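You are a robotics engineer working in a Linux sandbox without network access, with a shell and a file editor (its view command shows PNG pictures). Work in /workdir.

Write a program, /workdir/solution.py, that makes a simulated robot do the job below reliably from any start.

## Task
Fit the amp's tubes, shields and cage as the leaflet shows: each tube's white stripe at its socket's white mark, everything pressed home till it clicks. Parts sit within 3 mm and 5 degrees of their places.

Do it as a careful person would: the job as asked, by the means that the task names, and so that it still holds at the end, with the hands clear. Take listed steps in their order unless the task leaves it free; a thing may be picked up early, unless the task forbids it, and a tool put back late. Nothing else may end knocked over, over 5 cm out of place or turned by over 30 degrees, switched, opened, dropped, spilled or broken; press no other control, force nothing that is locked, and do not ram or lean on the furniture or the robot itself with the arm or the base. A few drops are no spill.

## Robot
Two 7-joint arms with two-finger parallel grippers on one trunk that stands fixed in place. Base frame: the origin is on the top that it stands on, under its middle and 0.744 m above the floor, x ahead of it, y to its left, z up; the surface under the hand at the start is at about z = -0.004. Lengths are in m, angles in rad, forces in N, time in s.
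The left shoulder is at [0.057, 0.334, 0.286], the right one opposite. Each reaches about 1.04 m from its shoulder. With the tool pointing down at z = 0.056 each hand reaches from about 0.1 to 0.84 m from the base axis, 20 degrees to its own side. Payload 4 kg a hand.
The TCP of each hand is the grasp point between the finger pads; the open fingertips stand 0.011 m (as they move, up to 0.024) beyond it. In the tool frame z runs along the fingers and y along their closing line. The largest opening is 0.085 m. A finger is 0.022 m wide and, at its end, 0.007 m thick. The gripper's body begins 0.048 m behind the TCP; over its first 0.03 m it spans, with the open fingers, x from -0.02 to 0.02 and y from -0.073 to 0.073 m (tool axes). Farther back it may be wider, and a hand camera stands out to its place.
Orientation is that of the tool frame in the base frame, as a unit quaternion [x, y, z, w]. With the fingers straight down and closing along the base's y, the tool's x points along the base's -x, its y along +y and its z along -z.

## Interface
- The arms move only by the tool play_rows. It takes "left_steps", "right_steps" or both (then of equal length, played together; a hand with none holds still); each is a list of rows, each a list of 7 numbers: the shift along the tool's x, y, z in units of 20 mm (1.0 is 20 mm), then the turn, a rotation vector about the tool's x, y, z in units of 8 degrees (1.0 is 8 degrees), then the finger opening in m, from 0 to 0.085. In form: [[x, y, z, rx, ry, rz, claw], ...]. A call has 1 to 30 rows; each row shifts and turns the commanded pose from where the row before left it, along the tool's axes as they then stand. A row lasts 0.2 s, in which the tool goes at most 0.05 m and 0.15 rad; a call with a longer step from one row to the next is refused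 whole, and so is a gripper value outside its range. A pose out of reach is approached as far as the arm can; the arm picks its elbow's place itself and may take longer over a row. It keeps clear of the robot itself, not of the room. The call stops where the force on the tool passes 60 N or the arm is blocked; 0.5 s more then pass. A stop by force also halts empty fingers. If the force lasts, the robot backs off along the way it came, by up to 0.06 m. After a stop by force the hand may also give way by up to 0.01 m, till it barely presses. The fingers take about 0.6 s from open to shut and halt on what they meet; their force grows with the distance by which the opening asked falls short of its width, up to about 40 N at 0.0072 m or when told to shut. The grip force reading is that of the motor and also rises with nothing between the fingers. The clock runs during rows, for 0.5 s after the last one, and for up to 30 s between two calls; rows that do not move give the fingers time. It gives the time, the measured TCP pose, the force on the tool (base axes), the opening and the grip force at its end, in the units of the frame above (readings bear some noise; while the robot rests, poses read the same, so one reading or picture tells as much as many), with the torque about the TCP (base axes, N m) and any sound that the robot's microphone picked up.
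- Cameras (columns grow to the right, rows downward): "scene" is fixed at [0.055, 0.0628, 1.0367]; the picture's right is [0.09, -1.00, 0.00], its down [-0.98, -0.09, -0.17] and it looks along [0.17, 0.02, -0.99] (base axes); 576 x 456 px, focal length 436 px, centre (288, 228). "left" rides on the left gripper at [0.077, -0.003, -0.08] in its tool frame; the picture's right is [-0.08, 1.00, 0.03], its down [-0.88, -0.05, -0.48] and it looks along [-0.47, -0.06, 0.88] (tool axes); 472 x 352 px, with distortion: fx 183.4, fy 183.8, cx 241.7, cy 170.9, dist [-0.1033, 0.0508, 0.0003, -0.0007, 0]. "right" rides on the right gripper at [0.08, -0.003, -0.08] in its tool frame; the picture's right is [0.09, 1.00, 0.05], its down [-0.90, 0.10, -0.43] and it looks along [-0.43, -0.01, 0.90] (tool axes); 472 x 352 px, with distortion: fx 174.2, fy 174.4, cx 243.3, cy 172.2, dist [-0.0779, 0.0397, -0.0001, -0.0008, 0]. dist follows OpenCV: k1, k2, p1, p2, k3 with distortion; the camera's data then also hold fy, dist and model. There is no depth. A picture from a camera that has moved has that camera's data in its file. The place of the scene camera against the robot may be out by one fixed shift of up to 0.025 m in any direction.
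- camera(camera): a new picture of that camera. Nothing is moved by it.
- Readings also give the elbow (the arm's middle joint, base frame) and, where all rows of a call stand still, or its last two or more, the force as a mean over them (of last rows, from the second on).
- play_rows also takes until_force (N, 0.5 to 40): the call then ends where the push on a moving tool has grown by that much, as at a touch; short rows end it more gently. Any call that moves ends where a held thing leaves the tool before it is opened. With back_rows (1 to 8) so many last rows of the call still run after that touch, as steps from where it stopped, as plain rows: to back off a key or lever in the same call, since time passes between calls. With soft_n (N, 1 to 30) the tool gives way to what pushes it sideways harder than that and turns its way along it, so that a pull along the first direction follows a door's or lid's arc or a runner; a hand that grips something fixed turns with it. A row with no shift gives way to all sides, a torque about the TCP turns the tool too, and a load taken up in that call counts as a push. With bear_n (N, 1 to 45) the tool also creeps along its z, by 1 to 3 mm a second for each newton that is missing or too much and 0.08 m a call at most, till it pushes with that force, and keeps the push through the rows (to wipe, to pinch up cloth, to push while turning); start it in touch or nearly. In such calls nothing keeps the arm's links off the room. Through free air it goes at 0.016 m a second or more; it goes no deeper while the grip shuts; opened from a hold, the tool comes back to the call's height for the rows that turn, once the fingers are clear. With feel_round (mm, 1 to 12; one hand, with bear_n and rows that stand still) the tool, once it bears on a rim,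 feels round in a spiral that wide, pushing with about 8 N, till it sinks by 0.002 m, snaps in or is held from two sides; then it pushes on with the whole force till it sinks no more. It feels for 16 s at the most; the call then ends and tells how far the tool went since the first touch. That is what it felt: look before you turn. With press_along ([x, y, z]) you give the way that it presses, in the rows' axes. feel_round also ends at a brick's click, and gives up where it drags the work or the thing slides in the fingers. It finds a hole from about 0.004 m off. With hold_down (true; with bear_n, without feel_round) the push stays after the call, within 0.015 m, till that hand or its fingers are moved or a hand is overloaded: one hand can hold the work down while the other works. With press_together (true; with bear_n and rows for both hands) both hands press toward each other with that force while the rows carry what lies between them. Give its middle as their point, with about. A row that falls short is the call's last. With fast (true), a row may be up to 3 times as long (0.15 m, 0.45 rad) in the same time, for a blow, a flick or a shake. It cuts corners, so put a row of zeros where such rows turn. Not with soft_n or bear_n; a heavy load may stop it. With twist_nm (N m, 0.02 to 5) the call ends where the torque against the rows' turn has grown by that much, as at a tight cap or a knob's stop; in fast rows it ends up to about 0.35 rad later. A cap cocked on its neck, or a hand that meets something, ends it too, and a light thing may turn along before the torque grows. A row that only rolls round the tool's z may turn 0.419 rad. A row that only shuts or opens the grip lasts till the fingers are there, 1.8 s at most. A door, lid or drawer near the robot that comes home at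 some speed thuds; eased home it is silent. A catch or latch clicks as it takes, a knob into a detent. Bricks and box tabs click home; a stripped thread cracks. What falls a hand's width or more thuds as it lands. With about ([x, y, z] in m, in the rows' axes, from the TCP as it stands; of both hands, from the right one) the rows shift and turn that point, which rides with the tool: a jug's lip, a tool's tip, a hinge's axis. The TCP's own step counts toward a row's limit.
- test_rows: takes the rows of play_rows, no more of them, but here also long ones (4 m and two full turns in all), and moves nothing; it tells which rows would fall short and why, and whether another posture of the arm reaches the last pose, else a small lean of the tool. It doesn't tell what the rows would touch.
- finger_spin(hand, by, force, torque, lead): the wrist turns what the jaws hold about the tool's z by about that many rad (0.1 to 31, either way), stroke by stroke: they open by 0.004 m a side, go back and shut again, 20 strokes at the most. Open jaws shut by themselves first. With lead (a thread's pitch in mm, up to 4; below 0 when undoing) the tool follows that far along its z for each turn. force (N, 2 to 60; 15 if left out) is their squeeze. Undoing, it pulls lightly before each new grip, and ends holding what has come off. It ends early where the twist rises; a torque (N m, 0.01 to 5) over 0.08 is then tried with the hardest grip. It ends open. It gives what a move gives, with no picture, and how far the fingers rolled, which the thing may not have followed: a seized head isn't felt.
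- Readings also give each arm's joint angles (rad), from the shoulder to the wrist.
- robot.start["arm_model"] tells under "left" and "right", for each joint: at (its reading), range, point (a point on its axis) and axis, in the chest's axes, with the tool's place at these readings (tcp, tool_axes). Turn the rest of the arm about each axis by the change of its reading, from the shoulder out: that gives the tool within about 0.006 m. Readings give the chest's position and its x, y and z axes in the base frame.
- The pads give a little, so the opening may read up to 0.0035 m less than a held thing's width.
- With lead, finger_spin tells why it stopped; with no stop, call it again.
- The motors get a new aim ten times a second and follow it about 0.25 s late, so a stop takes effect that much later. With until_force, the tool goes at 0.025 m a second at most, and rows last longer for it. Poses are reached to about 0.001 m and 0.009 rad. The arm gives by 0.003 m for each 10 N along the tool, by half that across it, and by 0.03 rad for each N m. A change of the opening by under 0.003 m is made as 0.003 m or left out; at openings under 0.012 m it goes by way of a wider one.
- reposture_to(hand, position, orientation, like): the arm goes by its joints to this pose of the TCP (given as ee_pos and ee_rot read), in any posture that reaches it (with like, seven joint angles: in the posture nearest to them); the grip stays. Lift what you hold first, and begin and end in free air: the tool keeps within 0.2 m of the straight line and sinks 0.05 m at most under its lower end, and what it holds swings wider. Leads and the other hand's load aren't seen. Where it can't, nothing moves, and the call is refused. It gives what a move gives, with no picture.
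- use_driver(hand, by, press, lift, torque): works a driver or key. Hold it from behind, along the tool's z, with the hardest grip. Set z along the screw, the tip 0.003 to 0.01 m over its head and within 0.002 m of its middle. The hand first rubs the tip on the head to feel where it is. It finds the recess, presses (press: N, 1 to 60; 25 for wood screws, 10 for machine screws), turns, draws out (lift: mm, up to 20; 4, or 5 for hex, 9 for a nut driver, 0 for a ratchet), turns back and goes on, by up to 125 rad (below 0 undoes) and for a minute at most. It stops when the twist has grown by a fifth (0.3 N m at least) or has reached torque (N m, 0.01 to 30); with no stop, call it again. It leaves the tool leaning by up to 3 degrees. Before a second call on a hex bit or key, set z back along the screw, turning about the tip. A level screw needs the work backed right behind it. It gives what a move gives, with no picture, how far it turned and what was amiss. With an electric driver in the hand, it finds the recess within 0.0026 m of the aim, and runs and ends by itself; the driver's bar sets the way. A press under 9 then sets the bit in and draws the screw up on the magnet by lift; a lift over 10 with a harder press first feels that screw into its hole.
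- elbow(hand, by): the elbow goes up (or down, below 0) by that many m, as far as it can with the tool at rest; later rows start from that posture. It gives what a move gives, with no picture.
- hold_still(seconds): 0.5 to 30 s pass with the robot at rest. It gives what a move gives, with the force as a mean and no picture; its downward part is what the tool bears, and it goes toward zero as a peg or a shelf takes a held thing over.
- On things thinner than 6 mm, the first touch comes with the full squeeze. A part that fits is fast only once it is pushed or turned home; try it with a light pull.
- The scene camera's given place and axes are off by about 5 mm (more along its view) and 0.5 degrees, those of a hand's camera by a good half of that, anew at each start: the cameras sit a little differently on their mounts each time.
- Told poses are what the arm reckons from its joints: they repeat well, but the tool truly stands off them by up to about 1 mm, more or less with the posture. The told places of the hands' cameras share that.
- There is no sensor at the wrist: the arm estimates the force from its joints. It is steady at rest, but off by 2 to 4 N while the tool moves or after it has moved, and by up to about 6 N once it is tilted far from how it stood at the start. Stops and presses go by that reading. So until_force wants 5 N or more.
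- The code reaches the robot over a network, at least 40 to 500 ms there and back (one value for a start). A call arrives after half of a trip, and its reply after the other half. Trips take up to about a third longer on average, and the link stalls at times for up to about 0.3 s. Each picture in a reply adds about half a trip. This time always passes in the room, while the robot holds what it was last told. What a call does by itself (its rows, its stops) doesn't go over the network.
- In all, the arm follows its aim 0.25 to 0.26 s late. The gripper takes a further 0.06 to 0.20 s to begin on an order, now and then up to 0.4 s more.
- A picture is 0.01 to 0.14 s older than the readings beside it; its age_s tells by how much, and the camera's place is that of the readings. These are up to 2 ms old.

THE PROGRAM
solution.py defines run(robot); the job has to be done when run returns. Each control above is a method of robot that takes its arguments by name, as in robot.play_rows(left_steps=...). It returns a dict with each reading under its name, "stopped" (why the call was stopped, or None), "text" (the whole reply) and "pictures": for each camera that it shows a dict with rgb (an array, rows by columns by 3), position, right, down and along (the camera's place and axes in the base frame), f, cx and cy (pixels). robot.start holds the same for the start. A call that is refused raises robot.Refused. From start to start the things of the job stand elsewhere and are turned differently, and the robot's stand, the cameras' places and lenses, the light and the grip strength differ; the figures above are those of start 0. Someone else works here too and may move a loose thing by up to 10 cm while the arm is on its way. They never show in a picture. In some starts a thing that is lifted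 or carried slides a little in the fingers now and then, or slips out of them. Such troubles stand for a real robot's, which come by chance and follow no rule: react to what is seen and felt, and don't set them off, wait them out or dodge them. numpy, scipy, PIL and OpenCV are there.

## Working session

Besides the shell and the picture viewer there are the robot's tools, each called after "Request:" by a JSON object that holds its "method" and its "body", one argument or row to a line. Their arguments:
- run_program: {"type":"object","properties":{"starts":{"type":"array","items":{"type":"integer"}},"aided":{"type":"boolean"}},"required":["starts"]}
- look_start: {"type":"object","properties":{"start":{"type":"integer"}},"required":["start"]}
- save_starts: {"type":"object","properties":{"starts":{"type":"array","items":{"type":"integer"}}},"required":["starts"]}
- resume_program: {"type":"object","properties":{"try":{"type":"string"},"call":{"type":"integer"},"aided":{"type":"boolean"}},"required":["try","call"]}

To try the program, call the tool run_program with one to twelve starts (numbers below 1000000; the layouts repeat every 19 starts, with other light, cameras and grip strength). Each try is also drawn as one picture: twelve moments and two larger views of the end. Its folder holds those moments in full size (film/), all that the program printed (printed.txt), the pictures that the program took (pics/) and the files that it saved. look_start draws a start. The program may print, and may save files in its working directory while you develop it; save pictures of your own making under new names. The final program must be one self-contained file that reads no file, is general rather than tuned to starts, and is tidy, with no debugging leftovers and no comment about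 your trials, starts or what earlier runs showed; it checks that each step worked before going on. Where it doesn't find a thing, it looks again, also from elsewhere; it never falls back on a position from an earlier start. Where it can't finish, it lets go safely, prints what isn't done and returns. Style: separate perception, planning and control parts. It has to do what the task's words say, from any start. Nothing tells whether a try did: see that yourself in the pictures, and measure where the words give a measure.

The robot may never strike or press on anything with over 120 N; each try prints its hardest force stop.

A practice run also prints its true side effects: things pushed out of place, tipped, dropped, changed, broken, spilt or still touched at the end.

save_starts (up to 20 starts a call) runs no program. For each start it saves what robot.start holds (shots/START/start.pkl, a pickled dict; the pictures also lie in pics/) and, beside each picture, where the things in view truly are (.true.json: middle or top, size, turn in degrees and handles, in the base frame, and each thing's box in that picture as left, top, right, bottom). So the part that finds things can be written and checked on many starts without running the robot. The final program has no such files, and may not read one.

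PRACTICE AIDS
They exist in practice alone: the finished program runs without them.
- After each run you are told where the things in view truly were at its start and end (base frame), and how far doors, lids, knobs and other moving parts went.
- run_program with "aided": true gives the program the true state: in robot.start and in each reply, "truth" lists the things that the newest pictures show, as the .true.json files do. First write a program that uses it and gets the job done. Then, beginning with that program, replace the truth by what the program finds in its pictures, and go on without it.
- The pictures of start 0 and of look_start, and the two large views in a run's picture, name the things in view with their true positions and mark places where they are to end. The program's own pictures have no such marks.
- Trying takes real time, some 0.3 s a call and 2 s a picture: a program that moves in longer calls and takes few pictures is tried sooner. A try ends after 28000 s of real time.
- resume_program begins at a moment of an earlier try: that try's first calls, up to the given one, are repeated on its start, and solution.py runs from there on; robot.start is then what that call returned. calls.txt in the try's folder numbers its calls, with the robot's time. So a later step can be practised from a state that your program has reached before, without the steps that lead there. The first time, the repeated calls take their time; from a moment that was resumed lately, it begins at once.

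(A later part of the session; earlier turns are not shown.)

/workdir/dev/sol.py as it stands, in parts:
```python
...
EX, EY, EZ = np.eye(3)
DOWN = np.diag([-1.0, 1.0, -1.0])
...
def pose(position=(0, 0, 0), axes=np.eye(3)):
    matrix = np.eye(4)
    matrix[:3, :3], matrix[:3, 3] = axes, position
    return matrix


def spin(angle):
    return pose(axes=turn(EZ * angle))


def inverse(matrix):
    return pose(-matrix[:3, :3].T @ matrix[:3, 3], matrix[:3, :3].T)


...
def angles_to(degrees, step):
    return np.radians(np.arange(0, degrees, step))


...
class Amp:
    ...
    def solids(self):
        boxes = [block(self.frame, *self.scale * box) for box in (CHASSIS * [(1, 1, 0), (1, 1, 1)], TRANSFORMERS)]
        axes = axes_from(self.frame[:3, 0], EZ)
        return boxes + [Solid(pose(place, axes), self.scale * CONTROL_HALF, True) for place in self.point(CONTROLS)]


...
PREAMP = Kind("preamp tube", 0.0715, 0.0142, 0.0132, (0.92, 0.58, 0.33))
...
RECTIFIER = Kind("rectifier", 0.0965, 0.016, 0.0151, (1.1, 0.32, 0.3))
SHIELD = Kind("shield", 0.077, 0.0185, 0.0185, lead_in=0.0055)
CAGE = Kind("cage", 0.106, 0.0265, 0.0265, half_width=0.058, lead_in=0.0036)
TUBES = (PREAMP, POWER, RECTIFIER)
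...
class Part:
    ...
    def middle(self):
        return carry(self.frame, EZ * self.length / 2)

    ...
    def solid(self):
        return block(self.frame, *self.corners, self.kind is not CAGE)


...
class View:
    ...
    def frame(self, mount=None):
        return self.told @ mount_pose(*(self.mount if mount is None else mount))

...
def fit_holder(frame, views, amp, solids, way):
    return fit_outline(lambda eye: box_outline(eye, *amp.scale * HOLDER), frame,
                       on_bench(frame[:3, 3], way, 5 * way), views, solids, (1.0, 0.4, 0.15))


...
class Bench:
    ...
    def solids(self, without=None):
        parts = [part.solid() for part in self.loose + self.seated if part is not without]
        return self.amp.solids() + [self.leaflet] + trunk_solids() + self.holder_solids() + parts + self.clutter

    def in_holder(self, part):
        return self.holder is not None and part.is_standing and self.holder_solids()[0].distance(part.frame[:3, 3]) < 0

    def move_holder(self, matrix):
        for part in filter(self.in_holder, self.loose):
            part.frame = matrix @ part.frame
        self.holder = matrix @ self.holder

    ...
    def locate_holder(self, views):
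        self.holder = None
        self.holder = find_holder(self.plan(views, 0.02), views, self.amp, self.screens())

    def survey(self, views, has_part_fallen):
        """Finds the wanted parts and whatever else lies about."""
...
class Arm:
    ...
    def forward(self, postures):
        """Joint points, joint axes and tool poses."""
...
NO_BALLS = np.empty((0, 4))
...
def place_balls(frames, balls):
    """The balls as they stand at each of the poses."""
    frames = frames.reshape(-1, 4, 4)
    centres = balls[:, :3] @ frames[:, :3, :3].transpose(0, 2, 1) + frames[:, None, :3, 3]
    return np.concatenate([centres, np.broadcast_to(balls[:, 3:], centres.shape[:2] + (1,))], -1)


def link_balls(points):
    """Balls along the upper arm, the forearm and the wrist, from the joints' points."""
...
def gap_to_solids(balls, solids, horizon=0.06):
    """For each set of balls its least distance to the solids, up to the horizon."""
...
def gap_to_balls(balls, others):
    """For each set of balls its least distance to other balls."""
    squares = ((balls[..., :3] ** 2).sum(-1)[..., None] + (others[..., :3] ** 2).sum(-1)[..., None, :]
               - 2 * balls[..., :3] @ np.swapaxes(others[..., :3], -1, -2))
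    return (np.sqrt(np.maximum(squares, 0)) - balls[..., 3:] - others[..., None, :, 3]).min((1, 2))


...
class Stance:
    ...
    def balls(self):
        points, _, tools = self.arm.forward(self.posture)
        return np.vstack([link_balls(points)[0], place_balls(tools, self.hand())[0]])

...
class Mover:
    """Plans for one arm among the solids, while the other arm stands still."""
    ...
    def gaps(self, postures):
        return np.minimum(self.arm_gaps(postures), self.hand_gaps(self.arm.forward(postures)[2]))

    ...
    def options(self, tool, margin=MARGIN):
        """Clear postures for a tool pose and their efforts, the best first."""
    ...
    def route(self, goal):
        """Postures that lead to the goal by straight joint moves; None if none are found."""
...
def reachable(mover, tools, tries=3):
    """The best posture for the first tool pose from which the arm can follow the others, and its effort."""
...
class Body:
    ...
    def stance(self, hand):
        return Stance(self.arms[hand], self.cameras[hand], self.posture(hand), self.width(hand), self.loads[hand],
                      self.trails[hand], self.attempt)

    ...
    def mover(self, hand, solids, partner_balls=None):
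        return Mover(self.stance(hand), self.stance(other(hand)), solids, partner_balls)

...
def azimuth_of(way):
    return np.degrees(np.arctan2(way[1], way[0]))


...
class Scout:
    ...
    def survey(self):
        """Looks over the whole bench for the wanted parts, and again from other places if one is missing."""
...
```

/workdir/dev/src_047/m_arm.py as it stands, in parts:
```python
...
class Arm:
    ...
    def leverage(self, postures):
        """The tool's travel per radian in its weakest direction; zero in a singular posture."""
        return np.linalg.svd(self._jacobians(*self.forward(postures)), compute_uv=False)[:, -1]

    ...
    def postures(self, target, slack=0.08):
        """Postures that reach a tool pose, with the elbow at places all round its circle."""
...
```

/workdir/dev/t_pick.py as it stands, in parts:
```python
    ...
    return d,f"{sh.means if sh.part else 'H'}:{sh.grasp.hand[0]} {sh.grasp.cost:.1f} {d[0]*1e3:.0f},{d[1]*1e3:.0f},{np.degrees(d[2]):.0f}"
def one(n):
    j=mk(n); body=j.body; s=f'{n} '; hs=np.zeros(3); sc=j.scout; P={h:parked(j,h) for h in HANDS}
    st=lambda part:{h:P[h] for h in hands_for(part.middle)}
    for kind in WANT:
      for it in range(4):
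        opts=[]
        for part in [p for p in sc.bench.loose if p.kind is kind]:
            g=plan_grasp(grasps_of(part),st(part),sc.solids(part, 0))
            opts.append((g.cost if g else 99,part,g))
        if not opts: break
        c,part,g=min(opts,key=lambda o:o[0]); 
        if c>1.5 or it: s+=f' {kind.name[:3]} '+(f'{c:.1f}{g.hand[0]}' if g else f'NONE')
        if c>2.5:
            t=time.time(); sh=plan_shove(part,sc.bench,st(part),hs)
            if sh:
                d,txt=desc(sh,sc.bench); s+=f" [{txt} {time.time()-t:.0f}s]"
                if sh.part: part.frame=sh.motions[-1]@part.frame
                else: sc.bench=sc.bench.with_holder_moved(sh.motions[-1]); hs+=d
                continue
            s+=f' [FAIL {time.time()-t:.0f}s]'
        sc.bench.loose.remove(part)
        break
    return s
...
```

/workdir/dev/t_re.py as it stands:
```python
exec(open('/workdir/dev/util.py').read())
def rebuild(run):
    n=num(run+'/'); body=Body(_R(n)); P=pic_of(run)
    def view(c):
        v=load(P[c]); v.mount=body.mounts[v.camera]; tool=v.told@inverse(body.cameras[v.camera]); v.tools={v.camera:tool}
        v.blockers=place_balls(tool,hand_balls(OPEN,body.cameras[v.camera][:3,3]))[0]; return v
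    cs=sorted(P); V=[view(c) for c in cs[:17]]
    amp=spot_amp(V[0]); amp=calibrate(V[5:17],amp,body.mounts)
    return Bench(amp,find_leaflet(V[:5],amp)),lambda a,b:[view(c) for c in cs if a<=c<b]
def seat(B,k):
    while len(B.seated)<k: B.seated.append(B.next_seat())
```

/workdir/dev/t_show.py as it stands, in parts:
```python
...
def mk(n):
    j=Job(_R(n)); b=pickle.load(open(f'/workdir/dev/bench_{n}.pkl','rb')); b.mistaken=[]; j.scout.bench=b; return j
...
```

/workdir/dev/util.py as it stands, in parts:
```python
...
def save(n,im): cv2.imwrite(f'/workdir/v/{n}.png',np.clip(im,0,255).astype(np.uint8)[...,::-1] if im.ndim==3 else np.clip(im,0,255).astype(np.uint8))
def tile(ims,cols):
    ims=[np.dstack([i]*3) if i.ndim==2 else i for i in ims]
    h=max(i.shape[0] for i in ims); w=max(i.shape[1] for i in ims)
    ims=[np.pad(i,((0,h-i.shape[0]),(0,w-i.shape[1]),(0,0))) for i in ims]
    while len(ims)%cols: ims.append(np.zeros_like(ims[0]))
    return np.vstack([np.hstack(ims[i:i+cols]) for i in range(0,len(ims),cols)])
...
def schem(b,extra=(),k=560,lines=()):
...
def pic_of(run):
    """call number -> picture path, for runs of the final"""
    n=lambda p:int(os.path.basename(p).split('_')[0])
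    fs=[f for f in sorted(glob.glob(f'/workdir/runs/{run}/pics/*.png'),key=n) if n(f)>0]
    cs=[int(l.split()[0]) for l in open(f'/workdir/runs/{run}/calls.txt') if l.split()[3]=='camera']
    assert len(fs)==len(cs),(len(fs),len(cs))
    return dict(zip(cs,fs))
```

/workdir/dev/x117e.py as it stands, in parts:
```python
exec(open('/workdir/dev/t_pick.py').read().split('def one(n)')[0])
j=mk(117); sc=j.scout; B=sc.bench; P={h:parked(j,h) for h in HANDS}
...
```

View /workdir/v/a.png

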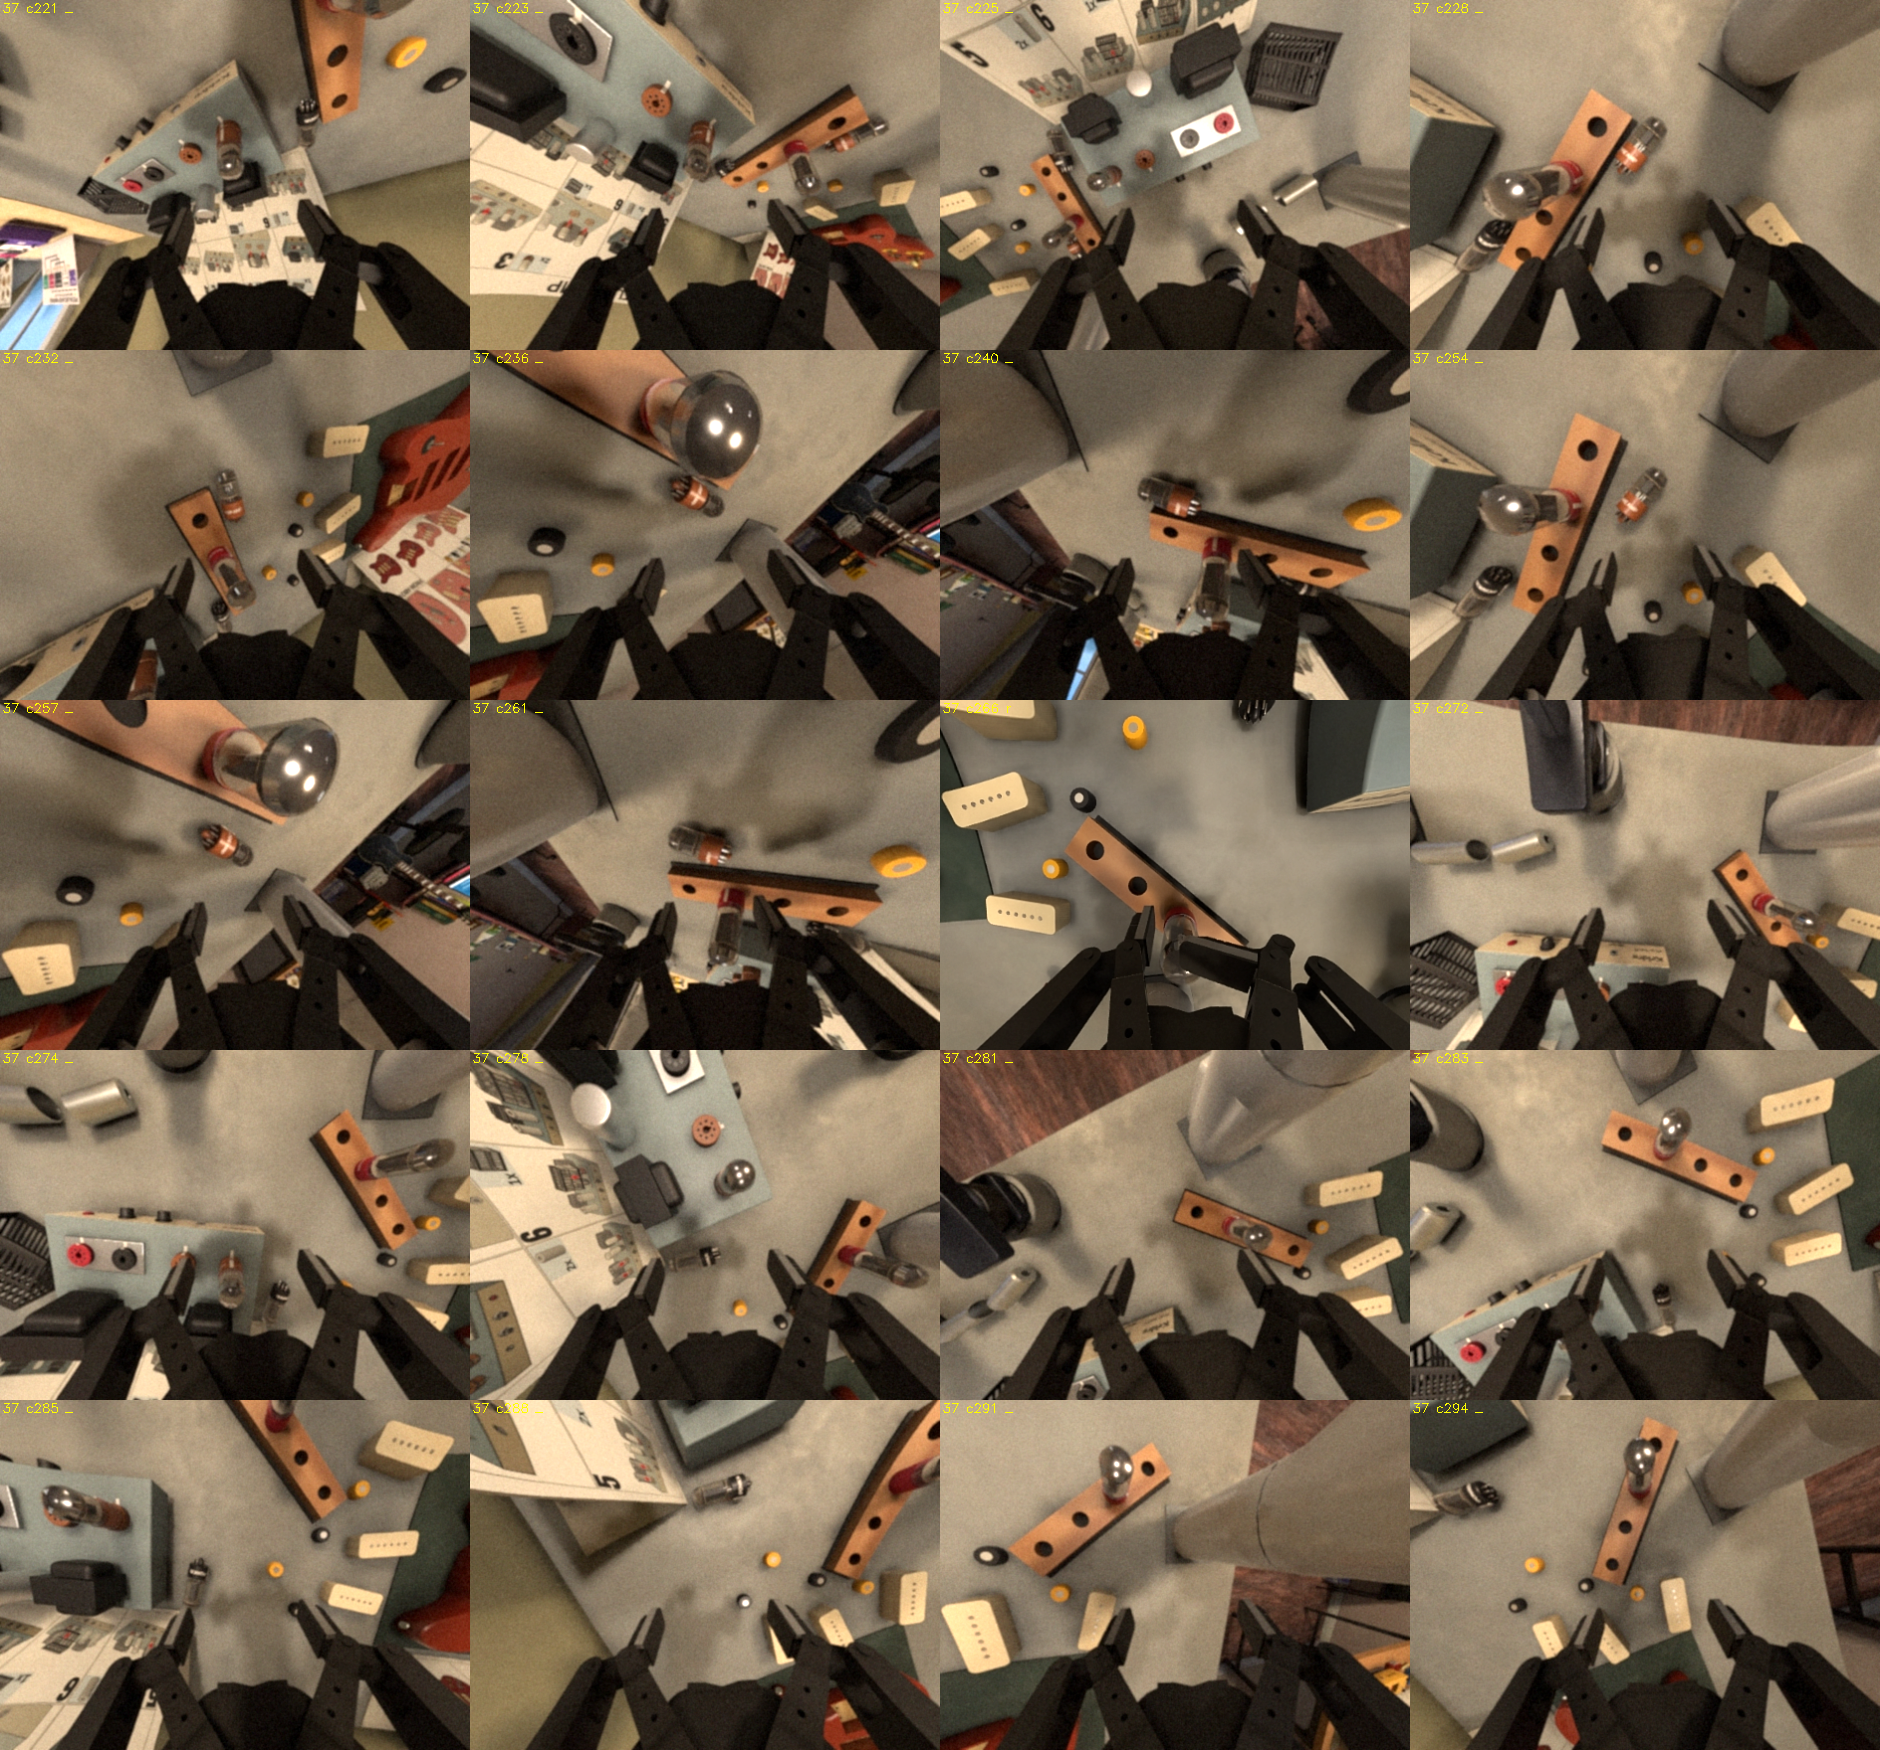

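```bash
cd /workdir; cat > dev/x137.py <<'E'
exec(open('/workdir/dev/t_re.py').read())
B,V=rebuild('051_start137')
P=pic_of('051_start137'); print([(c,P[c][-9]) for c in sorted(P) if 45<c<125])
v=V(53,109); B.locate_holder(v[:-3]); B.survey(v,False)
print('holder',B.holder[:3,3],azimuth_of(B.holder[:3,0]),B.amp.scale)
for p in B.loose: print(p.kind.name,round(p.score,2),p.middle,p.axis,B.in_holder(p))
for c in B.clutter: print(c.frame[:3,3],c.half,c.is_round)
for c in (228,232,236,240,254,257,261,266):
    x=V(c,c+1)[0]; T=x.tools[x.camera]; print(c,x.camera,T[:3,3],T[:3,2],T[:3,0],'eye',x.eye)
pickle.dump(B,open('/workdir/dev/bench_137.pkl','wb'))
save('b',tile([schem(B),cv2.resize(np.clip(V(266,267)[0].tone*130,0,255),None,fx=2,fy=2)],2))
E
python3 dev/x137.py
```

```text
[(46, '_'), (50, '_'), (53, '_'), (56, '_'), (59, '_'), (61, '_'), (63, '_'), (66, '_'), (69, '_'), (72, '_'), (74, '_'), (77, '_'), (81, 'r'), (83, 'r'), (86, 'r'), (89, 'r'), (91, 'r'), (94, 'r'), (97, 'r'), (100, 'r'), (102, 'r'), (104, 'r'), (107, '_'), (109, '_'), (111, '_'), (113, '_'), (116, '_'), (119, '_'), (123, '_')]
holder [ 0.3194  0.2184 -0.003 ] 175.65855503516053 0.9982783772746227
rectifier 0.36 [0.2892 0.221  0.0551] [0. 0. 1.] True
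cage 0.53 [ 0.337  -0.2779  0.0234] [-0.78    0.6258  0.    ] False
preamp tube 0.44 [0.5305 0.212  0.0112] [0.9229 0.3851 0.    ] False
preamp tube 0.4 [0.2257 0.2727 0.0112] [-0.987   0.1606  0.    ] False
power tube 0.36 [0.4271 0.164  0.0124] [ 0.9608 -0.2773  0.    ] False
shield 0.62 [ 0.1046 -0.1062  0.0154] [-0.2782  0.9605  0.    ] False
shield 0.43 [ 0.1121 -0.2216  0.0154] [-0.0719  0.9974  0.    ] False
[-0.055   0.244   0.0055] [0.013  0.013  0.0085] True
[-0.0394 -0.3388  0.0055] [0.013  0.013  0.0085] True
[0.2303 0.4329 0.013 ] [0.0212 0.0141 0.016 ] False
[0.2453 0.5045 0.013 ] [0.0189 0.0314 0.016 ] False
[0.2965 0.3915 0.0055] [0.013  0.013  0.0085] True
[0.348  0.364  0.0055] [0.013  0.013  0.0085] True
[0.363 0.471 0.013] [0.024 0.056 0.016] False
[0.403  0.286  0.0055] [0.013  0.013  0.0085] True
[0.454  0.4292 0.013 ] [0.0532 0.0222 0.016 ] False
[0.476  0.333  0.0055] [0.013  0.013  0.0085] True
[0.58  0.529 0.013] [0.012 0.019 0.016] False
[0.68   0.148  0.0055] [0.013  0.013  0.0085] True
228 left [0.2678 0.3099 0.0745] [-0.2601 -0.1196 -0.9581] [-0.7717 -0.5706  0.2807] eye [0.2274 0.2731 0.1801]
232 left [0.2421 0.2334 0.1115] [ 0.119   0.3829 -0.9161] [-0.9531  0.3025  0.0026] eye [0.1537 0.2247 0.1906]
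236 left [0.2358 0.2939 0.092 ] [-0.4639  0.0244 -0.8856] [ 0.4963 -0.8209 -0.2826] eye [0.3169 0.2249 0.1451]
240 left [0.2609 0.2622 0.0879] [-0.2517 -0.3033 -0.9191] [-0.1888  0.9468 -0.2608] eye [0.2666 0.3658 0.146 ]
254 left [0.2683 0.31   0.076 ] [-0.2602 -0.1222 -0.9578] [-0.7692 -0.5733  0.2821] eye [0.2281 0.2731 0.1817]
257 left [0.2359 0.2954 0.0937] [-0.4684  0.0075 -0.8835] [ 0.5037 -0.8193 -0.274 ] eye [0.318  0.228  0.1473]
261 left [0.2593 0.2627 0.0901] [-0.2355 -0.3121 -0.9204] [-0.186   0.944  -0.2725] eye [0.2639 0.3668 0.1474]
266 right [0.2144 0.276  0.0956] [ 0.2712 -0.0404 -0.9617] [ 0.9484 -0.1593  0.2741] eye [0.2632 0.2713 0.1955]
```

View /workdir/v/b.png

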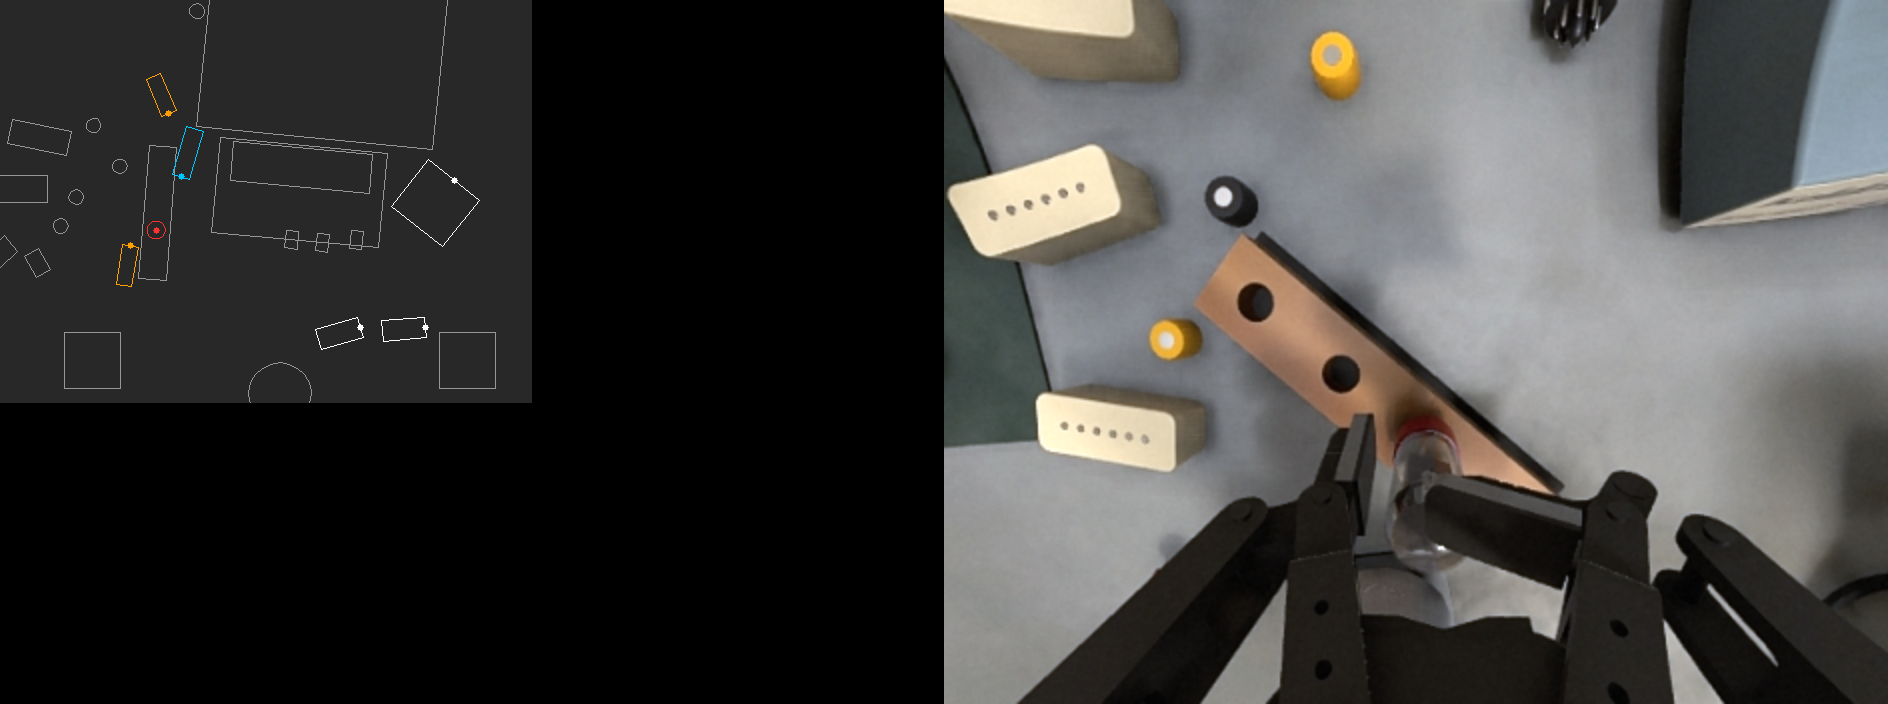

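```bash
cd /workdir; cat > dev/x137b.py <<'E'
exec(open('/workdir/dev/t_pick.py').read().split('def one(n)')[0]); exec(open('/workdir/dev/t_re.py').read().split('\n',1)[1])
_,V=rebuild('051_start137')
j=mk(137); sc=j.scout; B=sc.bench
for p in B.loose+B.seated: p.kind=[k for k in TUBES+(SHIELD,CAGE) if k.name==p.kind.name][0]
seat(B,1); B.loose.remove(max((p for p in B.loose if p.kind is PREAMP),key=lambda p:p.middle[0])); part=[p for p in B.loose if p.kind is PREAMP][0]
c=B.holder[:3,3]; f,s=max((fit_holder(pose(c)@spin(a)@pose(-c)@B.holder,V(254,262),B.amp,[],.015) for a in (-.2,0,.2)),key=lambda f:f[1]); B.move_holder(f@inverse(B.holder)); print('holder',f[:3,3],azimuth_of(f[:3,0]),s)
rect=[p for p in B.loose if p.kind is RECTIFIER][0]; print(rect.middle)
T=V(266,267)[0].tools['right']; solids=sc.solids()
def parks(h):
    m=j.body.mover(h,solids); place=np.array([0.38,0.4 if h=='left' else -0.4,0.36])
    return [replace(j.body.stance(h),posture=q) for a in angles_to(360,90) for q in m.options(pose(place,DOWN)@spin(a))[0][:6:2]]
Ls,Rs=parks('left'),parks('right')
for L,R in zip(Ls,Rs):
    R=replace(R,width=.046); q,_=reachable(Mover(R,L,sc.solids(part,0),NO_BALLS),[T,T@pose(EZ*.07)]); m=Mover(R,L,solids)
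    if q is None: print('none'); continue
    pts,_,tools=m.arm.forward(q); hand=place_balls(tools,m.hand)
    r=m.route(q); txt=''
    if r:
        Q=np.vstack([np.linspace(a,b,200) for a,b in zip([R.posture]+r,r)]); H=place_balls(m.arm.forward(Q)[2],m.hand); txt=f'legs {len(r)} rect gap {1000*gap_to_solids(H,[rect.solid()]).min():.0f}'
    print('end gap %.0f'%(1000*m.gaps(q[None])[0]),'hand-other %.0f links-other %.0f hand-solids %.0f'%(1000*gap_to_balls(hand,m.others)[0],1000*gap_to_balls(link_balls(pts),m.others)[0],1000*gap_to_solids(hand,solids)[0]),txt)
E
python3 dev/x137b.py
```

```text
holder [ 0.32  0.21 -0.  ] -174.8155954243769 0.477897609715768
[0.29 0.21 0.06]
none
none
none
none
none
none
none
none
none
none
none
none
```

```bash
cd /workdir; cat src/m_arm.py; python3 - <<'E'
exec(open('/workdir/dev/x137b.py').read().split('for L,R in')[0])
L,R=Ls[0],replace(Rs[0],width=.046); m=Mover(R,L,sc.solids(part,0),NO_BALLS)
Q=m.arm.postures(T); print(len(Q)); 
pts,_,tools=m.arm.forward(Q); links,hand=link_balls(pts),place_balls(tools,m.hand)
G=np.array([gap_to_solids(links[:, 1:], m.solids), gap_to_solids(links[:, 8:], m.columns),gap_to_solids(hand, m.columns), gap_to_balls(hand, links[:, :7]),m.arm.leverage(Q),gap_to_balls(links,L.balls()),gap_to_balls(hand,L.balls())]).T
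for q,g in zip(Q,G): print(q,np.round(1000*g))
E
```

```text
# ======================================================================================
# Planning: the arms
# ======================================================================================

LEVER = 0.3


def split_zyz(matrices):
    """Both ways to write each rotation as turns about z, y and z."""
    m = matrices
    first = np.stack([np.arctan2(m[:, 1, 2], m[:, 0, 2]), np.arccos(np.clip(m[:, 2, 2], -1, 1)),
                      np.arctan2(m[:, 2, 1], -m[:, 2, 0])], -1)
    return first, wrap(first * [1, -1, 1] + [np.pi, 0, np.pi])


class Arm:
    """Kinematics of one arm in the base frame. Postures are rows of seven joint angles.

    The wrist is kept bent to one side, so that no move leads through its straight, singular posture.
    """

    def __init__(self, model, chest):
        self.at = np.array(model["at"])
        self.low, self.high = np.array(model["range"]).T
        self.low[5] = 0.2
        self.points = carry(chest, model["point"])
        self.axes = unit(np.array(model["axis"]) @ chest[:3, :3].T)
        tool_axes = Rotation.from_matrix(np.array(model["tool_axes"]).T).as_matrix()
        self.tool = chest @ pose(model["tcp"], tool_axes)
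        self.skew = np.array([np.cross(np.eye(3), axis) for axis in self.axes])
        points, axes, tool = (x[0] for x in self.forward(np.zeros(7)))
        self.signs = np.sign(axes[np.arange(7), [2, 1, 2, 1, 2, 1, 2]])
        self.shoulder = np.append(points[0, :2], points[1, 2])
        self.upper, self.fore = points[3, 2] - points[1, 2], points[5, 2] - points[3, 2]
        self.hand = tool[2, 3] - points[5, 2]
        self.upright = tool[:3, :3]

    def forward(self, postures):
        """Joint points, joint axes and tool poses."""
        change = np.atleast_2d(postures) - self.at
        count = len(change)
        sines, versines = np.sin(change)[..., None, None], 1 - np.cos(change)[..., None, None]
        rotation, shift = np.tile(np.eye(3), (count, 1, 1)), np.zeros((count, 3))
        points, axes = np.empty((2, count, 7, 3))
        for i, skew in enumerate(self.skew):
            points[:, i] = rotation @ self.points[i] + shift
            axes[:, i] = rotation @ self.axes[i]
            rotation = rotation @ (np.eye(3) + sines[:, i] * skew + versines[:, i] * (skew @ skew))
            shift = points[:, i] - rotation @ self.points[i]
        tools = np.tile(np.eye(4), (count, 1, 1))
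        tools[:, :3, :3] = rotation @ self.tool[:3, :3]
        tools[:, :3, 3] = rotation @ self.tool[:3, 3] + shift
        return points, axes, tools

    def slack(self, postures):
        """Distance to the nearest joint limit."""
        return np.minimum(postures - self.low, self.high - postures).min(-1)

    @staticmethod
    def _jacobians(points, axes, tools):
        return np.concatenate([np.cross(axes, tools[:, None, :3, 3] - points), LEVER * axes], -1)

    def leverage(self, postures):
        """The tool's travel per radian in its weakest direction; zero in a singular posture."""
        return np.linalg.svd(self._jacobians(*self.forward(postures)), compute_uv=False)[:, -1]

    def settle(self, postures, targets, rounds=4):
        """Least change of the postures that puts the tool at the targets, and whether it does."""
        postures = np.array(np.atleast_2d(postures), float)
        for _ in range(rounds):
            points, axes, tools = self.forward(postures)
            error = np.hstack([targets[..., :3, 3] - tools[:, :3, 3],
                               LEVER * rotvec(targets[..., :3, :3] @ tools[:, :3, :3].transpose(0, 2, 1))])
            jacobian = self._jacobians(points, axes, tools)
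            normal = jacobian.transpose(0, 2, 1) @ jacobian + 1e-5 * np.eye(6)
            postures += np.clip((jacobian @ np.linalg.solve(normal, error[..., None]))[..., 0], -0.4, 0.4)
        return postures, np.linalg.norm(error, axis=1) < 0.002

    def bend(self, target):
        """The elbow's angle for a tool pose."""
        span = np.linalg.norm(target[:3, 3] - self.hand * target[:3, 2] - self.shoulder)
        return np.arccos(np.clip((span ** 2 - self.upper ** 2 - self.fore ** 2) / (2 * self.upper * self.fore), -1, 1))

    def has_room_for(self, target):
        return 0.45 < self.bend(target) < self.high[3] - 0.05

    def postures(self, target, slack=0.08):
        """Postures that reach a tool pose, with the elbow at places all round its circle."""
        line = target[:3, 3] - self.hand * target[:3, 2] - self.shoulder
        span, bend = np.linalg.norm(line), self.bend(target)
        if not self.has_room_for(target):
            return np.empty((0, 7))
        along = (self.upper ** 2 - self.fore ** 2 + span ** 2) / (2 * span)
        outward = heading(np.radians(np.arange(-126, 127, 14))) @ axes_from(line, EZ).T
        upper = unit(along * unit(line) + np.sqrt(self.upper ** 2 - along ** 2) * outward)
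        hinge = unit(np.cross(upper, line))
        shoulder = np.stack([np.cross(hinge, upper), hinge, upper], -1)
        wrist = (shoulder @ turn(EY * bend)).transpose(0, 2, 1) @ target[:3, :3] @ self.upright.T
        elbow = np.full((len(upper), 1), bend)
        found = np.vstack([np.hstack([a, elbow, b]) for a in split_zyz(shoulder) for b in split_zyz(wrist)])
        found *= self.signs
        found = found[self.slack(found) > slack - 0.05]
        if not len(found):
            return found
        found, reached = self.settle(found, target, 3)
        return found[reached & (self.slack(found) > slack)]
holder [ 0.32  0.21 -0.  ] -174.8155954243769 0.477897609715768
[0.29 0.21 0.06]
33
[ 1.86  1.67  2.22  1.11 -1.73  1.94 -0.95] [-70.   1.  23. 224. 106.  -3.  26.]
[ 1.91  1.57  2.    1.12 -1.53  1.79 -0.93] [-75. -36.  23. 241. 103.  -3.  26.]
[ 1.94  1.46  1.78  1.12 -1.34  1.65 -0.94] [-80. -60.  23. 258. 100.  -3.  26.]
[ 1.95  1.35  1.57  1.12 -1.14  1.5  -0.99] [-85. -65.  23. 274.  97.  -3.  26.]
[ 1.93  1.24  1.34  1.12 -0.94  1.37 -1.06] [-67. -66.  23. 287.  94.  -3.  26.]
[ 1.88  1.14  1.1   1.11 -0.72  1.26 -1.16] [-40. -60.  23. 298.  92.  -3.  26.]
[ 1.81  1.05  0.85  1.11 -0.48  1.18 -1.29] [ -9. -43.  23. 306.  91.  -3.  26.]
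[ 1.71  0.99  0.58  1.1  -0.22  1.13 -1.44] [ 29. -17.  23. 310.  91.  -3.  26.]
[ 1.59  0.95  0.3   1.1   0.04  1.11 -1.6 ] [ 60.  13.  23. 311.  92.  -3.  26.]
[ 1.46  0.94  0.    1.09  0.31  1.14 -1.75] [ 60.  13.  23. 304.  92.  -3.  26.]
[ 1.33  0.97 -0.29  1.08  0.56  1.2  -1.9 ] [ 60.  13.  23. 293.  92.  -3.  26.]
[ 1.21  1.02 -0.58  1.07  0.8   1.29 -2.01] [ 60.  13.  23. 279.  93.  -3.  26.]
[ 1.13  1.1  -0.84  1.07  1.02  1.4  -2.1 ] [ 60.  13.  23. 264.  94.  -3.  26.]
[ 1.07  1.19 -1.09  1.06  1.23  1.53 -2.17] [ 60.  13.  23. 247.  97.  -3.  26.]
[ 1.03  1.29 -1.32  1.06  1.43  1.66 -2.21] [ 60.  13.  23. 229. 100.  -3.  26.]
[ 1.02  1.39 -1.54  1.06  1.62  1.8  -2.22] [ 60.  13.  23. 212. 103.  -3.  26.]
[ 1.03  1.49 -1.76  1.06  1.83  1.94 -2.2 ] [ 60.  13.  23. 196. 106.  -3.  26.]
[-1.33 -1.65 -0.92  1.07 -1.74  1.92 -0.94] [-72.  -3.  23. 227. 105.  -3.  26.]
[-1.28 -1.56 -1.15  1.06 -1.54  1.78 -0.93] [-76. -39.  23. 244. 103.  -3.  26.]
[-1.25 -1.46 -1.36  1.06 -1.35  1.64 -0.94] [-80. -60.  23. 260. 100.  -3.  26.]
[-1.25 -1.35 -1.58  1.06 -1.15  1.51 -0.99] [-87. -65.  23. 275.  97.  -3.  26.]
[-1.27 -1.25 -1.81  1.06 -0.94  1.38 -1.05] [-71. -67.  23. 288.  94.  -3.  26.]
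[-1.31 -1.15 -2.04  1.07 -0.72  1.28 -1.14] [-46. -61.  23. 298.  92.  -3.  26.]
[-1.38 -1.07 -2.29  1.07 -0.48  1.19 -1.26] [-15. -47.  23. 306.  92.  -3.  26.]
[-1.48 -1.   -2.56  1.08 -0.22  1.13 -1.41] [ 21. -23.  23. 310.  92.  -3.  26.]
[-1.59 -0.96 -2.85  1.08  0.04  1.11 -1.56] [ 59.   8.  23. 312.  92.  -3.  26.]
[-1.85 -0.96  2.85  1.1   0.56  1.18 -1.87] [ 60.  13.  23. 296.  92.  -3.  26.]
[-1.97 -1.01  2.56  1.1   0.8   1.26 -1.99] [ 60.  13.  23. 282.  93.  -3.  26.]
[-2.06 -1.08  2.3   1.11  1.02  1.38 -2.09] [ 60.  13.  23. 266.  94.  -3.  26.]
[-2.13 -1.17  2.05  1.11  1.23  1.51 -2.16] [ 60.  13.  23. 249.  97.  -3.  26.]
[-2.17 -1.28  1.82  1.12  1.43  1.65 -2.2 ] [ 60.  13.  23. 230. 100.  -3.  26.]
[-2.18 -1.39  1.59  1.12  1.62  1.8  -2.22] [ 60.  13.  23. 211. 103.  -3.  26.]
[-2.16 -1.5   1.38  1.12  1.82  1.94 -2.2 ] [ 60.  13.  23. 195. 106.  -3.  26.]
```

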